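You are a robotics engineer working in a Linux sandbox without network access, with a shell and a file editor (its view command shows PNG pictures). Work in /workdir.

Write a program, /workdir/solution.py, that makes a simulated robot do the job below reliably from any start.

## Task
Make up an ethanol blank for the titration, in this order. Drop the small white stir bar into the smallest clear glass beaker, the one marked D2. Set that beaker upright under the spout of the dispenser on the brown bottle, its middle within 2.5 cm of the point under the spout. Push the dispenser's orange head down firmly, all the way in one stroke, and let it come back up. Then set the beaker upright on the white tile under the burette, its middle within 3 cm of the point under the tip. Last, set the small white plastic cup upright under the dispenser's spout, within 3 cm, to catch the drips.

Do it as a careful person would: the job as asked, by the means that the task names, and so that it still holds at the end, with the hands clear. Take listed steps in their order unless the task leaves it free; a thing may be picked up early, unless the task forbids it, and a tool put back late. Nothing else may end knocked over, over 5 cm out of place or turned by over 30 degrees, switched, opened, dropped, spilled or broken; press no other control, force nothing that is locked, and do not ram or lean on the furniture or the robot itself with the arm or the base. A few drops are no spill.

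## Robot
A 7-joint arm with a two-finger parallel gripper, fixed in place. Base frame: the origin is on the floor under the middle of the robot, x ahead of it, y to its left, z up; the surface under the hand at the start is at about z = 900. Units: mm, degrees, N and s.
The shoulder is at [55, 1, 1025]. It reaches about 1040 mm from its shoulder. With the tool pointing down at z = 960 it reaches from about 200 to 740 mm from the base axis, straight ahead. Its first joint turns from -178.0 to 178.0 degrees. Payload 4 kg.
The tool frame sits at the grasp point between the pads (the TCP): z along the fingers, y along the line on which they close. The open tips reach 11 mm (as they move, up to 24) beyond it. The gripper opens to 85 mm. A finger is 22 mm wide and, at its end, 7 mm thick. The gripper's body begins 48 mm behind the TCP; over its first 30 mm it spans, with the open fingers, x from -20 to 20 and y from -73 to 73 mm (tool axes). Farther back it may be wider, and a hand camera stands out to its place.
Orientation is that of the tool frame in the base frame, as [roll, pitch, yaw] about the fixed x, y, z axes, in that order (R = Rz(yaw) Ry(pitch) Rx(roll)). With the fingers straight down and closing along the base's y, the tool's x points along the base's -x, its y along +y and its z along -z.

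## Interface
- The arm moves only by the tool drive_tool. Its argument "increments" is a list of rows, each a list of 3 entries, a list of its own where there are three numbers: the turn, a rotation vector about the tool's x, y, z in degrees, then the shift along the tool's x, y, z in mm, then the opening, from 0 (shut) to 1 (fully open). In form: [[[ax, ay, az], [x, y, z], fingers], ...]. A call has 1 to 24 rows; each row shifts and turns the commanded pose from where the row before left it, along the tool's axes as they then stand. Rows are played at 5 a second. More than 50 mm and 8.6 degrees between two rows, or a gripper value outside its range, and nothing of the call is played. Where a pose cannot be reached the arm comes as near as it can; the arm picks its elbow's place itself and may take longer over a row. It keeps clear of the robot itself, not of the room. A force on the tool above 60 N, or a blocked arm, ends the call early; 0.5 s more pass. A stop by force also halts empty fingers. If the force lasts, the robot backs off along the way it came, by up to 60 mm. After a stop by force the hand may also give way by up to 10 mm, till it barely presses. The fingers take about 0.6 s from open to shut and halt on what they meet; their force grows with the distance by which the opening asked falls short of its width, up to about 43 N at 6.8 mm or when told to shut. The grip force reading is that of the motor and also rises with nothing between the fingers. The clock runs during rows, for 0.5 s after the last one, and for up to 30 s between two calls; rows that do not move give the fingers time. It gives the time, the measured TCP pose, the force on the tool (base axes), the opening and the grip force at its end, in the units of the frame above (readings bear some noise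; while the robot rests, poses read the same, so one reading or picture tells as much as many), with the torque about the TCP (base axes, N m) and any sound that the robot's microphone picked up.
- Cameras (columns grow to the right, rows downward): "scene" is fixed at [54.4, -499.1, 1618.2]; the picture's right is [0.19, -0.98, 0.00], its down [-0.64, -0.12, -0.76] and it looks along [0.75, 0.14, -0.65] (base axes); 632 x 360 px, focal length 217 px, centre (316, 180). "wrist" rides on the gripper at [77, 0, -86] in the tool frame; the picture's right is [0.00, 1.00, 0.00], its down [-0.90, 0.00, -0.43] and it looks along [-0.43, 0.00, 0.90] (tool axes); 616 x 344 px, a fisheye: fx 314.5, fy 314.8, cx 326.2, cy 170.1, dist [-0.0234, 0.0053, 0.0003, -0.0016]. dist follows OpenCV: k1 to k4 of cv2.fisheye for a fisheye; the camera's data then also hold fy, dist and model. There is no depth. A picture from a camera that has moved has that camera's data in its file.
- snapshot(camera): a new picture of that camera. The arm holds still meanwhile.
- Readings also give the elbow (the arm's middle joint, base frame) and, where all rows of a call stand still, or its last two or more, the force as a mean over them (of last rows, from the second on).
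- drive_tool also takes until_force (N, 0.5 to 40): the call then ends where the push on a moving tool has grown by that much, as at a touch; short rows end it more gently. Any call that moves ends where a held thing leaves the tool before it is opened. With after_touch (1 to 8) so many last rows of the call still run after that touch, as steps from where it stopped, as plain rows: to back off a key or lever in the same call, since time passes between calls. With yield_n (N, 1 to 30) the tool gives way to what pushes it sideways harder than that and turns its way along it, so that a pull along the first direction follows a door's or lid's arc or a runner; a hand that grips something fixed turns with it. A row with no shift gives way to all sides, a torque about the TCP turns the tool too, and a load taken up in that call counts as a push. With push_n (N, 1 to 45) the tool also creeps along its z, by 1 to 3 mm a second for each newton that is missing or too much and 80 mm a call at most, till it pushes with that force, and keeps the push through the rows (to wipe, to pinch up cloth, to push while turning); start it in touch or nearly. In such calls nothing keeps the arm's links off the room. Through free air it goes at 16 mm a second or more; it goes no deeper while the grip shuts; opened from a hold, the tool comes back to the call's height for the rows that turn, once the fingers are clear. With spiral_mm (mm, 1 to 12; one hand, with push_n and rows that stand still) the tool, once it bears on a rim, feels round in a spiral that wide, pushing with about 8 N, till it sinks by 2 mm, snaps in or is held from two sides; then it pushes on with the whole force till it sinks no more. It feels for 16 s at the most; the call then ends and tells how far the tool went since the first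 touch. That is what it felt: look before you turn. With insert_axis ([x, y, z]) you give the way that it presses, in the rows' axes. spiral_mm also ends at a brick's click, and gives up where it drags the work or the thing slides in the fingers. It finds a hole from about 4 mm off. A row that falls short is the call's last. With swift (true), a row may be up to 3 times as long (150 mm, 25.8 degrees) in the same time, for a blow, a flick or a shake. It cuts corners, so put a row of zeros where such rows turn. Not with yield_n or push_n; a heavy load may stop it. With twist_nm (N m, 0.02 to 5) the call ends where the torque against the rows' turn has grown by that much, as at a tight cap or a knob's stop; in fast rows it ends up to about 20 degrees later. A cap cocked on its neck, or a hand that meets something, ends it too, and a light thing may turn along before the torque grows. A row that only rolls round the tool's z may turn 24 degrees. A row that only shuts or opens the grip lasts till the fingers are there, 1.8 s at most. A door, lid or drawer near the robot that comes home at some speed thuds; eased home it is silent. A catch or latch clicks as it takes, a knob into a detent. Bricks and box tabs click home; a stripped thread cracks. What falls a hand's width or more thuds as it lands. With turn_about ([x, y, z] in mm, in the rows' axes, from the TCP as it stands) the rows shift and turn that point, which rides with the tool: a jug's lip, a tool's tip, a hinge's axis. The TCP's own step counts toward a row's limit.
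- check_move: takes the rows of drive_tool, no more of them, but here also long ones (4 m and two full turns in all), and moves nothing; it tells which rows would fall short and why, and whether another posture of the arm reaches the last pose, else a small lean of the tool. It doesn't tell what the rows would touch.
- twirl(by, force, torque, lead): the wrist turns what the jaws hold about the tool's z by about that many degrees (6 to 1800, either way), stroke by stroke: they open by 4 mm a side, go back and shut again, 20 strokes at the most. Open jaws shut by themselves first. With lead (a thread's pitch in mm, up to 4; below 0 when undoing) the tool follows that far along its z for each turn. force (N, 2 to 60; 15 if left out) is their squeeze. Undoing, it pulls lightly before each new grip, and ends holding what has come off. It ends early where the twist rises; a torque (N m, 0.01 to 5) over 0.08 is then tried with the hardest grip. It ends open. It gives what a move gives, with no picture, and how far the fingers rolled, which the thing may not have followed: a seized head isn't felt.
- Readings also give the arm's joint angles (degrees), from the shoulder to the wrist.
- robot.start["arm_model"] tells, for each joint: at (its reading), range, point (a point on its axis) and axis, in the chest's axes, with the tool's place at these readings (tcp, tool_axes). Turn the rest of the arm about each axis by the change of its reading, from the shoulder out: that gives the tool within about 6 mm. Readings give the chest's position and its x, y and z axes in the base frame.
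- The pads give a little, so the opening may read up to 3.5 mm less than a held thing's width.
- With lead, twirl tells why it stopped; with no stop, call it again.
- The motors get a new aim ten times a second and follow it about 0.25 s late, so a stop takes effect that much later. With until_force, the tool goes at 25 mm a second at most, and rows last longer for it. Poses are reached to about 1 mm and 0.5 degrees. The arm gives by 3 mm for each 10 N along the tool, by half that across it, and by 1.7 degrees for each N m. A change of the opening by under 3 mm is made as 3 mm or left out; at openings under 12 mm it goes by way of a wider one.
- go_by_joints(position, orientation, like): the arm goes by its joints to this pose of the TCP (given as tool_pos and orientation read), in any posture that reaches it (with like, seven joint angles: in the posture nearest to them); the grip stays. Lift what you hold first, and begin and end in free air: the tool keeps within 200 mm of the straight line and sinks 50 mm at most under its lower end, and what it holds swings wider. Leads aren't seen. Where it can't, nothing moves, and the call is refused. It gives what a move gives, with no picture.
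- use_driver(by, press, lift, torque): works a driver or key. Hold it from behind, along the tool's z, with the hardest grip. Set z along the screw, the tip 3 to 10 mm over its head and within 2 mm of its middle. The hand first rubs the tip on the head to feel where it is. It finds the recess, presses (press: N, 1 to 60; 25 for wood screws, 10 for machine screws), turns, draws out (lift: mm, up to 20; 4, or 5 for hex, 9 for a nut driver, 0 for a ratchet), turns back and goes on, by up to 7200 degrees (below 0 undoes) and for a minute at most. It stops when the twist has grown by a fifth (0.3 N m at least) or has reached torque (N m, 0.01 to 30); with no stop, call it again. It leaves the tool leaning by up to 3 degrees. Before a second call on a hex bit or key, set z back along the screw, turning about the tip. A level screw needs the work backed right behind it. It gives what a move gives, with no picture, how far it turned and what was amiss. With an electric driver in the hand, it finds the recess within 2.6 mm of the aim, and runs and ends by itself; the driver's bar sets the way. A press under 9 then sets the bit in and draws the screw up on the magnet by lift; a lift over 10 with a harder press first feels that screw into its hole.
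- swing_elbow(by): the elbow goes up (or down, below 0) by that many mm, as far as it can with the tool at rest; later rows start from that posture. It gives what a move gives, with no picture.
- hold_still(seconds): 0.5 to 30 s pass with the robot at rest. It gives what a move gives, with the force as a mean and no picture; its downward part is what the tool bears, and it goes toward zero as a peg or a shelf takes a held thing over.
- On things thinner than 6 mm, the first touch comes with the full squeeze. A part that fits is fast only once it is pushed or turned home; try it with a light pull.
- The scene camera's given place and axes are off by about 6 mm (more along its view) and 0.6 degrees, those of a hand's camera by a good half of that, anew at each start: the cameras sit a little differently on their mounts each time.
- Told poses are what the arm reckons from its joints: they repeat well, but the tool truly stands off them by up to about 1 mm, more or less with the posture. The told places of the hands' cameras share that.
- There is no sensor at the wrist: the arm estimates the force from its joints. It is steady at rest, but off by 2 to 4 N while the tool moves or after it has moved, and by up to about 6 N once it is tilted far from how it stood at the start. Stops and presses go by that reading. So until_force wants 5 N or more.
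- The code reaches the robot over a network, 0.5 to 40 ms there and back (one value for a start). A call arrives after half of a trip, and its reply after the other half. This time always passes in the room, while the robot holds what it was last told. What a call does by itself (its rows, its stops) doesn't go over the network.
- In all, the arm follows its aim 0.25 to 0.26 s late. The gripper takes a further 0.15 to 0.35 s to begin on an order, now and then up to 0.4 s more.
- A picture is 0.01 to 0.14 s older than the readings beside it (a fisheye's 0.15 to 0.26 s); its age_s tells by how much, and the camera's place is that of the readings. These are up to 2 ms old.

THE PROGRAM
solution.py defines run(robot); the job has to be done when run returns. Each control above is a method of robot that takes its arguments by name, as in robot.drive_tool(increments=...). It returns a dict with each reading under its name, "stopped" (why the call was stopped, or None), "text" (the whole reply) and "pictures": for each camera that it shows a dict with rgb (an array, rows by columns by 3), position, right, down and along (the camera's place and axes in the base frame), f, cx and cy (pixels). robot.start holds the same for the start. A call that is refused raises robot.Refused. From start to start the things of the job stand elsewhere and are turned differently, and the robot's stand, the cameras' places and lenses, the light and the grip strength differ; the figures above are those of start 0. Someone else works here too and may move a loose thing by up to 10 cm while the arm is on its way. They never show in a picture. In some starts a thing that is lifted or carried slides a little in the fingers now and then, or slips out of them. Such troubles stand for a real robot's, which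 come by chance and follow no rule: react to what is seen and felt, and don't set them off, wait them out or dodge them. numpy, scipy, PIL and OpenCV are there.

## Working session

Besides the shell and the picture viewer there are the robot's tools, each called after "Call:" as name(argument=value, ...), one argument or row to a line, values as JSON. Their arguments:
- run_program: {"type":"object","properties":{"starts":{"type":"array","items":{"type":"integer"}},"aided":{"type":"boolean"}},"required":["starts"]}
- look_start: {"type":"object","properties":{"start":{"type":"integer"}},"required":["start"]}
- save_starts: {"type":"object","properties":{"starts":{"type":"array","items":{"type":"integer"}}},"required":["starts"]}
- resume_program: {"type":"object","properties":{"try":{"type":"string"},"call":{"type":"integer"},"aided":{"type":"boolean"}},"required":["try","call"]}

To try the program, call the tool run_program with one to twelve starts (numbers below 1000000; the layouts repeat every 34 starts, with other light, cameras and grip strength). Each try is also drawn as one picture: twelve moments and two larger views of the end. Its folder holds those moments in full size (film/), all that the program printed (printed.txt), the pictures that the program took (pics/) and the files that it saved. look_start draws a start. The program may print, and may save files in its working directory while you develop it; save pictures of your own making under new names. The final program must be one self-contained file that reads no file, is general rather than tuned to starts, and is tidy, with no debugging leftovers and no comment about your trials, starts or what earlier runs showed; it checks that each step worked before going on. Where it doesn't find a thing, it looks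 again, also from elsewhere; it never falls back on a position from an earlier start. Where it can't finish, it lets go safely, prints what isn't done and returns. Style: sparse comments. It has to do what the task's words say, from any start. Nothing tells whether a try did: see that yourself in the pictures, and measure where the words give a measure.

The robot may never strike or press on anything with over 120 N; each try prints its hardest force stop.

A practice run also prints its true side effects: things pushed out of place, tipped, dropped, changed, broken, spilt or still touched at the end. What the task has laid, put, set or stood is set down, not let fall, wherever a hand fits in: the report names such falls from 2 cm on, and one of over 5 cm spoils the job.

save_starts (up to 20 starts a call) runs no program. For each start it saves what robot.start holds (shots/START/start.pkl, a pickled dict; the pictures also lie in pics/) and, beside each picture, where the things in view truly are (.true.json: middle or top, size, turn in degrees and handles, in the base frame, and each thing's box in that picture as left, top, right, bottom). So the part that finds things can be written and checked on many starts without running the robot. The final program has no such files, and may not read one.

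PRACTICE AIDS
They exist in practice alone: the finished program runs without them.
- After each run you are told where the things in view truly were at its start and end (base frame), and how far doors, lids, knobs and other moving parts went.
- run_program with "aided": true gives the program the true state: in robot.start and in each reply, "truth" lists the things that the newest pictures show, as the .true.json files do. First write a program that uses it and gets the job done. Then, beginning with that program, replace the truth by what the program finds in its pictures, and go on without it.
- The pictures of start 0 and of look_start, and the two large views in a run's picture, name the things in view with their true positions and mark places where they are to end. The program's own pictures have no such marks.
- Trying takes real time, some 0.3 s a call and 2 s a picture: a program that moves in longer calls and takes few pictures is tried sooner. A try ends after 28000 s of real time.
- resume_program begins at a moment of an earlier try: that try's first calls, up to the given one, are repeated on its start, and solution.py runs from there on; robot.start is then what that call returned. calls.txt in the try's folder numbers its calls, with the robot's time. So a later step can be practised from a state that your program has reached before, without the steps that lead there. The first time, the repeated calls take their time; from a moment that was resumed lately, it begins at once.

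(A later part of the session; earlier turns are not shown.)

Call:
run_program(
  starts=[524,525,526,527,528,529,530,531,532,533,589,619],
)

```text
start 524: the program ran to its end; ended at 349 s after 267 calls; force stops 0; side effects: none; picture: runs/039_start524/film.png
truly, at the start (base frame, mm): stir bar middle [512.0, 51.0, 905.0], turned -28.0 degrees; beaker middle [377.0, 19.0, 936.0], turned 0.0 degrees; dispenser filling spot top [541.0, -230.0, 900.0], turned -135.0 degrees; dispenser piston middle [636.0, -325.0, 1207.0], slid to -0.0 (shut 0.0, open 25.0); burette tile top [354.0, -453.0, 912.0], turned -135.0 degrees; sample cup middle [227.0, -77.0, 923.0], turned -102.0 degrees; measuring cylinder middle [629.0, -7.0, 1000.0], turned -135.0 degrees; bottle cap middle [707.0, -113.0, 1021.0], turned -135.0 degrees; bottle cap middle [792.0, 0.0, 1059.0], turned -135.0 degrees; media bottle middle [707.0, -113.0, 965.0], turned -135.0 degrees; media bottle middle [792.0, 0.0, 984.0], turned -135.0 degrees; conical flask middle [219.0, -219.0, 970.0], turned -135.0 degrees; bottle-top dispenser middle [611.0, -300.0, 1030.0], turned -135.0 degrees; bottle cap middle [813.0, -219.0, 1021.0], turned -135.0 degrees; fume hood light switch middle [619.0, 484.0, 1260.0], turned to -0.0 degrees (shut 0.0, open 90.0)
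truly, at the end (base frame, mm): stir bar middle [366.0, -455.0, 921.0], turned -98.0 degrees; beaker middle [355.0, -454.0, 948.0], turned -62.0 degrees; dispenser filling spot top [541.0, -230.0, 900.0], turned -135.0 degrees; dispenser piston middle [636.0, -325.0, 1207.0], slid to -0.0 (shut 0.0, open 25.0); burette tile top [354.0, -453.0, 912.0], turned -135.0 degrees; sample cup middle [542.0, -232.0, 923.0], turned -81.0 degrees; conical flask middle [219.0, -219.0, 970.0], turned -135.0 degrees; measuring cylinder middle [629.0, -7.0, 1000.0], turned -135.0 degrees; bottle cap middle [707.0, -113.0, 1021.0], turned -135.0 degrees; burette stopcock middle [335.0, -434.0, 1137.0], turned to -0.0 degrees (shut 0.0, open 90.0)
truly, parts that move: dispenser piston slides from 0 (shut) to 25 (open) mm: -0 at the start, -0 to 25 on the way, -0 at the end; fume hood light switch turns from 0 (shut) to 90 (open) degrees: -0 at the start, -0 to -0 on the way, -0 at the end; burette stopcock turns from 0 (shut) to 90 (open) degrees: -0 at the start, -0 to -0 on the way, -0 at the end; fume hood fan switch turns from 0 (shut) to 90 (open) degrees: -0 at the start, -0 to -0 on the way, -0 at the end; titration top drawer slides from 0 (shut) to 380 (open) mm: 0 at the start, 0 to 0 on the way, 0 at the end; titration second drawer slides from 0 (shut) to 380 (open) mm: 0 at the start, 0 to 0 on the way, 0 at the end; spray bottle trigger turns from 0 (shut) to 20 (open) degrees: -0 at the start, -0 to -0 on the way, -0 at the end
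Done.

start 525: the program ran to its end; ended at 288 s after 230 calls; force stops 0; side effects: none; picture: runs/039_start525/film.png
truly, at the start (base frame, mm): stir bar middle [528.0, 192.0, 905.0], turned -43.0 degrees; beaker middle [382.0, -124.0, 936.0], turned 84.0 degrees; dispenser filling spot top [576.0, -194.0, 900.0], turned -135.0 degrees; dispenser piston middle [672.0, -290.0, 1207.0], slid to -0.0 (shut 0.0, open 25.0); burette tile top [389.0, -417.0, 912.0], turned -135.0 degrees; sample cup middle [420.0, -20.0, 923.0], turned 0.0 degrees; measuring cylinder middle [665.0, 28.0, 1000.0], turned -135.0 degrees; bottle cap middle [742.0, -78.0, 1021.0], turned -135.0 degrees; bottle cap middle [827.0, 35.0, 1059.0], turned -135.0 degrees; media bottle middle [742.0, -78.0, 965.0], turned -135.0 degrees; media bottle middle [827.0, 35.0, 984.0], turned -135.0 degrees; conical flask middle [255.0, -184.0, 970.0], turned -135.0 degrees; bottle-top dispenser middle [646.0, -265.0, 1030.0], turned -135.0 degrees
truly, at the end (base frame, mm): stir bar middle [378.0, -412.0, 921.0], turned -116.0 degrees; beaker middle [388.0, -416.0, 948.0], turned 53.0 degrees; dispenser filling spot top [576.0, -194.0, 900.0], turned -135.0 degrees; dispenser piston middle [672.0, -290.0, 1207.0], slid to -0.0 (shut 0.0, open 25.0); burette tile top [389.0, -417.0, 912.0], turned -135.0 degrees; sample cup middle [580.0, -194.0, 923.0], turned -20.0 degrees; conical flask middle [255.0, -184.0, 970.0], turned -135.0 degrees; measuring cylinder middle [665.0, 28.0, 1000.0], turned -135.0 degrees; burette stopcock middle [370.0, -398.0, 1137.0], turned to -0.0 degrees (shut 0.0, open 90.0); bottle cap middle [742.0, -78.0, 1021.0], turned -135.0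 degrees
truly, parts that move: dispenser piston slides from 0 (shut) to 25 (open) mm: -0 at the start, -0 to 25 on the way, -0 at the end; burette stopcock turns from 0 (shut) to 90 (open) degrees: -0 at the start, -0 to -0 on the way, -0 at the end; fume hood light switch turns from 0 (shut) to 90 (open) degrees: -0 at the start, -0 to -0 on the way, -0 at the end; fume hood fan switch turns from 0 (shut) to 90 (open) degrees: -0 at the start, -0 to -0 on the way, -0 at the end; spray bottle trigger turns from 0 (shut) to 20 (open) degrees: -0 at the start, -0 to -0 on the way, -0 at the end; titration top drawer slides from 0 (shut) to 380 (open) mm: 0 at the start, 0 to 0 on the way, 0 at the end; titration second drawer slides from 0 (shut) to 380 (open) mm: 0 at the start, 0 to 0 on the way, 0 at the end
Done.

start 526: the program ran to its end; ended at 291 s after 234 calls; force stops 0; side effects: none; picture: runs/039_start526/film.png
truly, at the start (base frame, mm): stir bar middle [511.0, 14.0, 905.0], turned -57.0 degrees; beaker middle [445.0, -59.0, 936.0], turned -66.0 degrees; dispenser filling spot top [541.0, -301.0, 900.0], turned -135.0 degrees; dispenser piston middle [636.0, -396.0, 1207.0], slid to -0.0 (shut 0.0, open 25.0); burette tile top [354.0, -523.0, 912.0], turned -135.0 degrees; sample cup middle [371.0, -208.0, 923.0], turned 45.0 degrees; measuring cylinder middle [629.0, -78.0, 1000.0], turned -135.0 degrees; conical flask middle [219.0, -290.0, 970.0], turned -135.0 degrees; bottle cap middle [707.0, -184.0, 1021.0], turned -135.0 degrees; media bottle middle [707.0, -184.0, 965.0], turned -135.0 degrees; bottle cap middle [792.0, -71.0, 1059.0], turned -135.0 degrees
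truly, at the end (base frame, mm): stir bar middle [346.0, -517.0, 921.0], turned -117.0 degrees; beaker middle [354.0, -523.0, 948.0], turned -116.0 degrees; dispenser filling spot top [541.0, -301.0, 900.0], turned -135.0 degrees; dispenser piston middle [636.0, -396.0, 1207.0], slid to -0.0 (shut 0.0, open 25.0); burette tile top [354.0, -523.0, 912.0], turned -135.0 degrees; sample cup middle [541.0, -299.0, 923.0], turned 41.0 degrees; measuring cylinder middle [629.0, -78.0, 1000.0], turned -135.0 degrees; conical flask middle [219.0, -290.0, 970.0], turned -135.0 degrees; bottle cap middle [707.0, -184.0, 1021.0], turned -135.0 degrees
truly, parts that move: dispenser piston slides from 0 (shut) to 25 (open) mm: -0 at the start, -0 to 25 on the way, -0 at the end; burette stopcock turns from 0 (shut) to 90 (open) degrees: -0 at the start, -0 to -0 on the way, -0 at the end; fume hood light switch turns from 0 (shut) to 90 (open) degrees: -0 at the start, -0 to -0 on the way, -0 at the end; fume hood fan switch turns from 0 (shut) to 90 (open) degrees: -0 at the start, -0 to -0 on the way, -0 at the end; titration top drawer slides from 0 (shut) to 380 (open) mm: 0 at the start, 0 to 0 on the way, 0 at the end; titration second drawer slides from 0 (shut) to 380 (open) mm: 0 at the start, 0 to 0 on the way, 0 at the end; spray bottle trigger turns from 0 (shut) to 20 (open) degrees: -0 at the start, -0 to -0 on the way, -0 at the end
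Done.

start 527: the program ran to its end; ended at 286 s after 235 calls; force stops 0; side effects: none; picture: runs/039_start527/film.png
truly, at the start (base frame, mm): stir bar middle [446.0, 84.0, 905.0], turned 13.0 degrees; beaker middle [349.0, 33.0, 936.0], turned -74.0 degrees; dispenser filling spot top [576.0, -194.0, 900.0], turned -135.0 degrees; dispenser piston middle [672.0, -290.0, 1207.0], slid to -0.0 (shut 0.0, open 25.0); burette tile top [389.0, -417.0, 912.0], turned -135.0 degrees; sample cup middle [269.0, -79.0, 923.0], turned -35.0 degrees; measuring cylinder middle [665.0, 28.0, 1000.0], turned -135.0 degrees; bottle cap middle [742.0, -78.0, 1021.0], turned -135.0 degrees; bottle cap middle [827.0, 35.0, 1059.0], turned -135.0 degrees; media bottle middle [742.0, -78.0, 965.0], turned -135.0 degrees; media bottle middle [827.0, 35.0, 984.0], turned -135.0 degrees; conical flask middle [255.0, -184.0, 970.0], turned -135.0 degrees; bottle-top dispenser middle [646.0, -265.0, 1030.0], turned -135.0 degrees
truly, at the end (base frame, mm): stir bar middle [383.0, -422.0, 921.0], turned -44.0 degrees; beaker middle [388.0, -415.0, 948.0], turned -124.0 degrees; dispenser filling spot top [576.0, -194.0, 900.0], turned -135.0 degrees; dispenser piston middle [672.0, -290.0, 1207.0], slid to -0.0 (shut 0.0, open 25.0); burette tile top [389.0, -417.0, 912.0], turned -135.0 degrees; sample cup middle [581.0, -197.0, 923.0], turned -25.0 degrees; conical flask middle [255.0, -184.0, 970.0], turned -135.0 degrees; measuring cylinder middle [665.0, 28.0, 1000.0], turned -135.0 degrees; bottle cap middle [742.0, -78.0, 1021.0], turned -135.0 degrees
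truly, parts that move: dispenser piston slides from 0 (shut) to 25 (open) mm: -0 at the start, -0 to 25 on the way, -0 at the end; burette stopcock turns from 0 (shut) to 90 (open) degrees: -0 at the start, -0 to -0 on the way, -0 at the end; fume hood light switch turns from 0 (shut) to 90 (open) degrees: -0 at the start, -0 to -0 on the way, -0 at the end; fume hood fan switch turns from 0 (shut) to 90 (open) degrees: -0 at the start, -0 to -0 on the way, -0 at the end; titration top drawer slides from 0 (shut) to 380 (open) mm: 0 at the start, 0 to 0 on the way, 0 at the end; titration second drawer slides from 0 (shut) to 380 (open) mm: 0 at the start, 0 to 0 on the way, 0 at the end; spray bottle trigger turns from 0 (shut) to 20 (open) degrees: -0 at the start, -0 to -0 on the way, -0 at the end
Done.

start 528: the program ran to its end; ended at 320 s after 249 calls; force stops 0; side effects: none; picture: runs/039_start528/film.png
truly, at the start (base frame, mm): stir bar middle [264.0, -95.0, 905.0], turned 180.0 degrees; beaker middle [498.0, 119.0, 936.0], turned 109.0 degrees; dispenser filling spot top [541.0, -230.0, 900.0], turned -135.0 degrees; dispenser piston middle [636.0, -325.0, 1207.0], slid to -0.0 (shut 0.0, open 25.0); burette tile top [354.0, -453.0, 912.0], turned -135.0 degrees; sample cup middle [359.0, 28.0, 923.0], turned 147.0 degrees; measuring cylinder middle [629.0, -7.0, 1000.0], turned -135.0 degrees; bottle cap middle [707.0, -113.0, 1021.0], turned -135.0 degrees; media bottle middle [707.0, -113.0, 965.0], turned -135.0 degrees; bottle-top dispenser middle [611.0, -300.0, 1030.0], turned -135.0 degrees; bottle cap middle [792.0, 0.0, 1059.0], turned -135.0 degrees; conical flask middle [219.0, -219.0, 970.0], turned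 -135.0 degrees; burette stopcock middle [335.0, -434.0, 1137.0], turned to -0.0 degrees (shut 0.0, open 90.0); bottle cap middle [813.0, -219.0, 1021.0], turned -135.0 degrees; media bottle middle [792.0, 0.0, 984.0], turned -135.0 degrees; media bottle middle [813.0, -219.0, 965.0], turned -135.0 degrees
truly, at the end (base frame, mm): stir bar middle [351.0, -454.0, 921.0], turned 146.0 degrees; beaker middle [354.0, -452.0, 948.0], turned 41.0 degrees; dispenser filling spot top [541.0, -230.0, 900.0], turned -135.0 degrees; dispenser piston middle [636.0, -325.0, 1207.0], slid to -0.0 (shut 0.0, open 25.0); burette tile top [354.0, -453.0, 912.0], turned -135.0 degrees; sample cup middle [541.0, -231.0, 923.0], turned 117.0 degrees; conical flask middle [219.0, -219.0, 970.0], turned -135.0 degrees; measuring cylinder middle [629.0, -7.0, 1000.0], turned -135.0 degrees; bottle cap middle [707.0, -113.0, 1021.0], turned -135.0 degrees
truly, parts that move: dispenser piston slides from 0 (shut) to 25 (open) mm: -0 at the start, -0 to 25 on the way, -0 at the end; burette stopcock turns from 0 (shut) to 90 (open) degrees: -0 at the start, -0 to -0 on the way, -0 at the end; fume hood light switch turns from 0 (shut) to 90 (open) degrees: -0 at the start, -0 to -0 on the way, -0 at the end; fume hood fan switch turns from 0 (shut) to 90 (open) degrees: -0 at the start, -0 to -0 on the way, -0 at the end; titration top drawer slides from 0 (shut) to 380 (open) mm: 0 at the start, 0 to 0 on the way, 0 at the end; titration second drawer slides from 0 (shut) to 380 (open) mm: 0 at the start, 0 to 0 on the way, 0 at the end; spray bottle trigger turns from 0 (shut) to 20 (open) degrees: -0 at the start, -0 to -0 on the way, -0 at the end
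Done.

start 529: the program ran to its end; ended at 300 s after 240 calls; force stops 0; side effects: none; picture: runs/039_start529/film.png
truly, at the start (base frame, mm): stir bar middle [618.0, 105.0, 905.0], turned 43.0 degrees; beaker middle [496.0, 69.0, 936.0], turned -165.0 degrees; dispenser filling spot top [612.0, -230.0, 900.0], turned -135.0 degrees; dispenser piston middle [707.0, -325.0, 1207.0], slid to -0.0 (shut 0.0, open 25.0); burette tile top [424.0, -453.0, 912.0], turned -135.0 degrees; sample cup middle [362.0, -11.0, 923.0], turned -107.0 degrees; measuring cylinder middle [700.0, -7.0, 1000.0], turned -135.0 degrees; conical flask middle [290.0, -219.0, 970.0], turned -135.0 degrees; bottle cap middle [778.0, -113.0, 1021.0], turned -135.0 degrees; media bottle middle [778.0, -113.0, 965.0], turned -135.0 degrees; bottle-top dispenser middle [682.0, -300.0, 1030.0], turned -135.0 degrees; burette stopcock middle [405.0, -434.0, 1137.0], turned to -0.0 degrees (shut 0.0, open 90.0); bottle cap middle [863.0, 0.0, 1059.0], turned -135.0 degrees; media bottle middle [863.0, 0.0, 984.0], turned -135.0 degrees; bottle cap middle [884.0, -219.0, 1021.0], turned -135.0 degrees
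truly, at the end (base frame, mm): stir bar middle [431.0, -446.0, 921.0], turned -41.0 degrees; beaker middle [426.0, -452.0, 948.0], turned 124.0 degrees; dispenser filling spot top [612.0, -230.0, 900.0], turned -135.0 degrees; dispenser piston middle [707.0, -325.0, 1207.0], slid to -0.0 (shut 0.0, open 25.0); burette tile top [424.0, -453.0, 912.0], turned -135.0 degrees; sample cup middle [611.0, -228.0, 923.0], turned -123.0 degrees; conical flask middle [290.0, -219.0, 970.0], turned -135.0 degrees; measuring cylinder middle [700.0, -7.0, 1000.0], turned -135.0 degrees; burette stopcock middle [405.0, -434.0, 1137.0], turned to -0.0 degrees (shut 0.0, open 90.0)
truly, parts that move: dispenser piston slides from 0 (shut) to 25 (open) mm: -0 at the start, -0 to 25 on the way, -0 at the end; burette stopcock turns from 0 (shut) to 90 (open) degrees: -0 at the start, -0 to -0 on the way, -0 at the end; fume hood light switch turns from 0 (shut) to 90 (open) degrees: -0 at the start, -0 to -0 on the way, -0 at the end; fume hood fan switch turns from 0 (shut) to 90 (open) degrees: -0 at the start, -0 to -0 on the way, -0 at the end; titration top drawer slides from 0 (shut) to 380 (open) mm: 0 at the start, 0 to 0 on the way, 0 at the end; spray bottle trigger turns from 0 (shut) to 20 (open) degrees: -0 at the start, -0 to -0 on the way, -0 at the end
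Done.

start 530: the program ran to its end; ended at 304 s after 244 calls; force stops 0; side effects: none; picture: runs/039_start530/film.png
truly, at the start (base frame, mm): stir bar middle [579.0, 77.0, 905.0], turned -20.0 degrees; beaker middle [356.0, 35.0, 936.0], turned 171.0 degrees; dispenser filling spot top [541.0, -230.0, 900.0], turned -135.0 degrees; dispenser piston middle [636.0, -325.0, 1207.0], slid to -0.0 (shut 0.0, open 25.0); burette tile top [354.0, -453.0, 912.0], turned -135.0 degrees; sample cup middle [402.0, -48.0, 923.0], turned 25.0 degrees; measuring cylinder middle [629.0, -7.0, 1000.0], turned -135.0 degrees; bottle cap middle [707.0, -113.0, 1021.0], turned -135.0 degrees; bottle cap middle [792.0, 0.0, 1059.0], turned -135.0 degrees; media bottle middle [707.0, -113.0, 965.0], turned -135.0 degrees; media bottle middle [792.0, 0.0, 984.0], turned -135.0 degrees
truly, at the end (base frame, mm): stir bar middle [363.0, -453.0, 921.0], turned -92.0 degrees; beaker middle [353.0, -453.0, 948.0], turned 110.0 degrees; dispenser filling spot top [541.0, -230.0, 900.0], turned -135.0 degrees; dispenser piston middle [636.0, -325.0, 1207.0], slid to -0.0 (shut 0.0, open 25.0); burette tile top [354.0, -453.0, 912.0], turned -135.0 degrees; sample cup middle [538.0, -231.0, 923.0], turned 2.0 degrees; conical flask middle [219.0, -219.0, 970.0], turned -135.0 degrees; measuring cylinder middle [629.0, -7.0, 1000.0], turned -135.0 degrees; bottle cap middle [707.0, -113.0, 1021.0], turned -135.0 degrees; burette stopcock middle [335.0, -434.0, 1137.0], turned to -0.0 degrees (shut 0.0, open 90.0)
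truly, parts that move: dispenser piston slides from 0 (shut) to 25 (open) mm: -0 at the start, -0 to 25 on the way, -0 at the end; burette stopcock turns from 0 (shut) to 90 (open) degrees: -0 at the start, -0 to -0 on the way, -0 at the end; fume hood light switch turns from 0 (shut) to 90 (open) degrees: -0 at the start, -0 to -0 on the way, -0 at the end; fume hood fan switch turns from 0 (shut) to 90 (open) degrees: -0 at the start, -0 to -0 on the way, -0 at the end; titration top drawer slides from 0 (shut) to 380 (open) mm: 0 at the start, 0 to 0 on the way, 0 at the end; titration second drawer slides from 0 (shut) to 380 (open) mm: 0 at the start, 0 to 0 on the way, 0 at the end; spray bottle trigger turns from 0 (shut) to 20 (open) degrees: -0 at the start, -0 to -0 on the way, -0 at the end
Done.

start 531: the program ran to its end; ended at 299 s after 239 calls; force stops 0; side effects: none; picture: runs/039_start531/film.png
truly, at the start (base frame, mm): stir bar middle [369.0, 327.0, 905.0], turned -20.0 degrees; beaker middle [259.0, 219.0, 936.0], turned -64.0 degrees; dispenser filling spot top [545.0, 220.0, 900.0], turned -90.0 degrees; dispenser piston middle [680.0, 220.0, 1207.0], slid to -0.0 (shut 0.0, open 25.0); burette tile top [570.0, -70.0, 912.0], turned -90.0 degrees; sample cup middle [215.0, 40.0, 923.0], turned 55.0 degrees; burette stopcock middle [543.0, -70.0, 1137.0], turned to -0.0 degrees (shut 0.0, open 90.0); conical flask middle [310.0, 0.0, 970.0], turned -90.0 degrees; bottle-top dispenser middle [644.0, 220.0, 1030.0], turned -90.0 degrees; spoon spatula middle [310.0, -400.0, 903.0], turned 170.0 degrees
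truly, at the end (base frame, mm): stir bar middle [564.0, -75.0, 921.0], turned -45.0 degrees; beaker middle [570.0, -71.0, 948.0], turned -87.0 degrees; dispenser filling spot top [545.0, 220.0, 900.0], turned -90.0 degrees; dispenser piston middle [680.0, 220.0, 1207.0], slid to -0.0 (shut 0.0, open 25.0); burette tile top [570.0, -70.0, 912.0], turned -90.0 degrees; sample cup middle [548.0, 220.0, 923.0], turned 82.0 degrees; burette stopcock middle [543.0, -70.0, 1137.0], turned to -0.0 degrees (shut 0.0, open 90.0); conical flask middle [310.0, 0.0, 970.0], turned -90.0 degrees
truly, parts that move: dispenser piston slides from 0 (shut) to 25 (open) mm: -0 at the start, -0 to 25 on the way, -0 at the end; burette stopcock turns from 0 (shut) to 90 (open) degrees: -0 at the start, -0 to -0 on the way, -0 at the end; titration top drawer slides from 0 (shut) to 380 (open) mm: 0 at the start, 0 to 0 on the way, 0 at the end; spray bottle trigger turns from 0 (shut) to 20 (open) degrees: -0 at the start, -0 to -0 on the way, -0 at the end
Done.

start 532: the program ran to its end; ended at 321 s after 258 calls; force stops 0; side effects: none; picture: runs/039_start532/film.png
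truly, at the start (base frame, mm): stir bar middle [339.0, 208.0, 905.0], turned 166.0 degrees; beaker middle [251.0, 279.0, 936.0], turned 152.0 degrees; dispenser filling spot top [545.0, 220.0, 900.0], turned -90.0 degrees; dispenser piston middle [680.0, 220.0, 1207.0], slid to -0.0 (shut 0.0, open 25.0); burette tile top [570.0, -70.0, 912.0], turned -90.0 degrees; sample cup middle [237.0, 134.0, 923.0], turned -159.0 degrees; burette stopcock middle [543.0, -70.0, 1137.0], turned to -0.0 degrees (shut 0.0, open 90.0); conical flask middle [310.0, 0.0, 970.0], turned -90.0 degrees; bottle-top dispenser middle [644.0, 220.0, 1030.0], turned -90.0 degrees; spoon spatula middle [310.0, -400.0, 903.0], turned 170.0 degrees
truly, at the end (base frame, mm): stir bar middle [566.0, -67.0, 921.0], turned 84.0 degrees; beaker middle [570.0, -68.0, 948.0], turned 53.0 degrees; dispenser filling spot top [545.0, 220.0, 900.0], turned -90.0 degrees; dispenser piston middle [680.0, 220.0, 1207.0], slid to -0.0 (shut 0.0, open 25.0); burette tile top [570.0, -70.0, 912.0], turned -90.0 degrees; sample cup middle [544.0, 220.0, 923.0], turned -147.0 degrees; burette stopcock middle [543.0, -70.0, 1137.0], turned to -0.0 degrees (shut 0.0, open 90.0); conical flask middle [310.0, 0.0, 970.0], turned -90.0 degrees
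truly, parts that move: dispenser piston slides from 0 (shut) to 25 (open) mm: -0 at the start, -0 to 25 on the way, -0 at the end; burette stopcock turns from 0 (shut) to 90 (open) degrees: -0 at the start, -0 to -0 on the way, -0 at the end; titration top drawer slides from 0 (shut) to 380 (open) mm: 0 at the start, 0 to 0 on the way, 0 at the end; titration second drawer slides from 0 (shut) to 380 (open) mm: 0 at the start, 0 to 0 on the way, 0 at the end; spray bottle trigger turns from 0 (shut) to 20 (open) degrees: -0 at the start, -0 to -0 on the way, -0 at the end
Done.

start 533: the program ran to its end; ended at 288 s after 232 calls; force stops 0; side effects: none; picture: runs/039_start533/film.png
truly, at the start (base frame, mm): stir bar middle [367.0, 561.0, 905.0], turned 6.0 degrees; beaker middle [248.0, 252.0, 936.0], turned -146.0 degrees; dispenser filling spot top [545.0, 220.0, 900.0], turned -90.0 degrees; dispenser piston middle [680.0, 220.0, 1207.0], slid to -0.0 (shut 0.0, open 25.0); burette tile top [570.0, -70.0, 912.0], turned -90.0 degrees; sample cup middle [330.0, 102.0, 923.0], turned 134.0 degrees; burette stopcock middle [543.0, -70.0, 1137.0], turned to -0.0 degrees (shut 0.0, open 90.0); conical flask middle [310.0, 0.0, 970.0], turned -90.0 degrees; bottle-top dispenser middle [644.0, 220.0, 1030.0], turned -90.0 degrees
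truly, at the end (base frame, mm): stir bar middle [568.0, -71.0, 921.0], turned -147.0 degrees; beaker middle [571.0, -71.0, 948.0], turned 75.0 degrees; dispenser filling spot top [545.0, 220.0, 900.0], turned -90.0 degrees; dispenser piston middle [680.0, 220.0, 1207.0], slid to -0.0 (shut 0.0, open 25.0); burette tile top [570.0, -70.0, 912.0], turned -90.0 degrees; sample cup middle [546.0, 218.0, 923.0], turned 174.0 degrees; burette stopcock middle [543.0, -70.0, 1137.0], turned to -0.0 degrees (shut 0.0, open 90.0); conical flask middle [310.0, 0.0, 970.0], turned -90.0 degrees
truly, parts that move: dispenser piston slides from 0 (shut) to 25 (open) mm: -0 at the start, -0 to 25 on the way, -0 at the end; burette stopcock turns from 0 (shut) to 90 (open) degrees: -0 at the start, -0 to -0 on the way, -0 at the end; titration top drawer slides from 0 (shut) to 380 (open) mm: 0 at the start, 0 to 0 on the way, 0 at the end; spray bottle trigger turns from 0 (shut) to 20 (open) degrees: -0 at the start, -0 to -0 on the way, -0 at the end
Done.

start 589: the program ran to its end; ended at 299 s after 242 calls; force stops 0; side effects: none; picture: runs/039_start589/film.png
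truly, at the start (base frame, mm): stir bar middle [197.0, 256.0, 905.0], turned 88.0 degrees; beaker middle [293.0, 200.0, 936.0], turned 58.0 degrees; dispenser filling spot top [495.0, 170.0, 900.0], turned -90.0 degrees; dispenser piston middle [630.0, 170.0, 1207.0], slid to -0.0 (shut 0.0, open 25.0); burette tile top [520.0, -120.0, 912.0], turned -90.0 degrees; sample cup middle [155.0, 84.0, 923.0], turned -81.0 degrees; burette stopcock middle [493.0, -120.0, 1137.0], turned to -0.0 degrees (shut 0.0, open 90.0); conical flask middle [260.0, -50.0, 970.0], turned -90.0 degrees; bottle-top dispenser middle [594.0, 170.0, 1030.0], turned -90.0 degrees; spray bottle middle [710.0, -310.0, 1035.0], turned -180.0 degrees
truly, at the end (base frame, mm): stir bar middle [519.0, -120.0, 921.0], turned -20.0 degrees; beaker middle [523.0, -120.0, 948.0], turned 6.0 degrees; dispenser filling spot top [495.0, 170.0, 900.0], turned -90.0 degrees; dispenser piston middle [630.0, 170.0, 1207.0], slid to -0.0 (shut 0.0, open 25.0); burette tile top [520.0, -120.0, 912.0], turned -90.0 degrees; sample cup middle [495.0, 172.0, 923.0], turned -11.0 degrees; burette stopcock middle [493.0, -120.0, 1137.0], turned to -0.0 degrees (shut 0.0, open 90.0); conical flask middle [260.0, -50.0, 970.0], turned -90.0 degrees; bottle-top dispenser middle [594.0, 170.0, 1030.0], turned -90.0 degrees
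truly, parts that move: dispenser piston slides from 0 (shut) to 25 (open) mm: -0 at the start, -0 to 25 on the way, -0 at the end; burette stopcock turns from 0 (shut) to 90 (open) degrees: -0 at the start, -0 to -0 on the way, -0 at the end; spray bottle trigger turns from 0 (shut) to 20 (open) degrees: -0 at the start, -0 to -0 on the way, -0 at the end; titration second drawer slides from 0 (shut) to 380 (open) mm: 0 at the start, 0 to 0 on the way, 0 at the end; titration top drawer slides from 0 (shut) to 380 (open) mm: 0 at the start, 0 to 0 on the way, 0 at the end
Done.

start 619: the program ran to its end; ended at 288 s after 230 calls; force stops 0; side effects: none; picture: runs/039_start619/film.png
truly, at the start (base frame, mm): stir bar middle [197.0, 473.0, 905.0], turned 1.0 degrees; beaker middle [209.0, 306.0, 936.0], turned 142.0 degrees; dispenser filling spot top [545.0, 320.0, 900.0], turned -90.0 degrees; dispenser piston middle [680.0, 320.0, 1207.0], slid to -0.0 (shut 0.0, open 25.0); burette tile top [570.0, 30.0, 912.0], turned -90.0 degrees; sample cup middle [280.0, 189.0, 923.0], turned 164.0 degrees; burette stopcock middle [543.0, 30.0, 1137.0], turned to -0.0 degrees (shut 0.0, open 90.0); conical flask middle [310.0, 100.0, 970.0], turned -90.0 degrees; spoon spatula middle [310.0, -300.0, 903.0], turned 170.0 degrees; bottle-top dispenser middle [644.0, 320.0, 1030.0], turned -90.0 degrees
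truly, at the end (base frame, mm): stir bar middle [576.0, 21.0, 921.0], turned -156.0 degrees; beaker middle [572.0, 31.0, 948.0], turned -9.0 degrees; dispenser filling spot top [545.0, 320.0, 900.0], turned -90.0 degrees; dispenser piston middle [680.0, 320.0, 1207.0], slid to -0.0 (shut 0.0, open 25.0); burette tile top [570.0, 30.0, 912.0], turned -90.0 degrees; sample cup middle [549.0, 320.0, 923.0], turned -175.0 degrees; burette stopcock middle [543.0, 30.0, 1137.0], turned to -0.0 degrees (shut 0.0, open 90.0); conical flask middle [310.0, 100.0, 970.0], turned -90.0 degrees; spoon spatula middle [310.0, -300.0, 903.0], turned 170.0 degrees
truly, parts that move: dispenser piston slides from 0 (shut) to 25 (open) mm: -0 at the start, -0 to 25 on the way, -0 at the end; burette stopcock turns from 0 (shut) to 90 (open) degrees: -0 at the start, -0 to -0 on the way, -0 at the end; ultrasonic bath time dial turns from 0 (shut) to 90 (open) degrees: 0 at the start, 0 to 0 on the way, 0 at the end; ultrasonic bath start button slides from 0 (shut) to 3 (open) mm: -0 at the start, -0 to -0 on the way, -0 at the end; spray bottle trigger turns from 0 (shut) to 20 (open) degrees: -0 at the start, -0 to -0 on the way, -0 at the end; titration top drawer slides from 0 (shut) to 380 (open) mm: 0 at the start, 0 to 0 on the way, 0 at the end; titration second drawer slides from 0 (shut) to 380 (open) mm: 0 at the start, 0 to 0 on the way, 0 at the end
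Done.
```

```bash
cd /workdir && ls && ls tries 2>/dev/null | tail -20; cat dev/last.py; wc -l solution.py
```

```text
build.sh
dev
pics
runs
shots
solution.py
src
start0
import sys,glob,cv2,numpy as np
# contact sheet of some wrist pictures of a run: last.py run "slice" cols scale
fs=sorted(glob.glob(f'runs/{sys.argv[1]}/pics/*_wrist.png'))
fs=eval('fs['+sys.argv[2]+']')
cols=int(sys.argv[3]); sc=float(sys.argv[4])
ims=[]
for f in fs:
    im=cv2.resize(cv2.imread(f),None,fx=sc,fy=sc,interpolation=cv2.INTER_AREA if sc<1 else cv2.INTER_CUBIC)
    cv2.putText(im,f.split('/')[-1][:3],(5,15),0,0.5,(0,0,255),1); ims.append(im)
while len(ims)%cols: ims.append(np.zeros_like(ims[0]))
cv2.imwrite('dev/m.png',np.vstack([np.hstack(ims[i:i+cols]) for i in range(0,len(ims),cols)]))
1296 solution.py
```

```bash
cd /workdir && for d in runs/039_*; do echo "$d calls=$(wc -l < $d/calls.txt) pics=$(ls $d/pics/*_wrist.png | wc -l)"; cat $d/printed.txt | head -20; done; head -30 runs/039_start524/calls.txt | cut -c1-200
```

```text
runs/039_start524 calls=260 pics=63
Done.
runs/039_start525 calls=230 pics=60
Done.
runs/039_start526 calls=234 pics=61
Done.
runs/039_start527 calls=235 pics=62
Done.
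runs/039_start528 calls=249 pics=63
Done.
runs/039_start529 calls=240 pics=63
Done.
runs/039_start530 calls=244 pics=64
Done.
runs/039_start531 calls=239 pics=63
Done.
runs/039_start532 calls=258 pics=67
Done.
runs/039_start533 calls=232 pics=62
Done.
runs/039_start589 calls=242 pics=63
Done.
runs/039_start619 calls=230 pics=61
Done.
1 3.3 s drive_tool
2 4.1 s swing_elbow
3 13.3 s go_by_joints
4 15.4 s drive_tool
5 17.2 s drive_tool
6 18.3 s hold_still
7 18.3 s snapshot
8 19.9 s drive_tool
9 21.0 s hold_still
10 21.0 s snapshot
11 22.4 s drive_tool
12 23.4 s hold_still
13 23.5 s snapshot
14 25.1 s drive_tool
15 26.1 s hold_still
16 26.1 s snapshot
17 27.7 s drive_tool
18 28.8 s hold_still
19 28.8 s snapshot
20 30.2 s drive_tool
21 31.2 s hold_still
22 31.3 s snapshot
23 32.9 s drive_tool
24 33.9 s hold_still
25 34.0 s snapshot
26 35.4 s drive_tool
27 36.4 s hold_still
28 36.4 s snapshot
29 37.7 s drive_tool
30 38.7 s hold_still
```

```bash
cd /workdir && python dev/last.py 039_start524 "21:" 8 0.3 && cp dev/m.png dev/m524.png && python dev/last.py 039_start528 "21:" 8 0.3 && cp dev/m.png dev/m528.png && python dev/last.py 039_start532 "21:" 8 0.3 && cp dev/m.png dev/m532.png
```

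```text
(no output)
```

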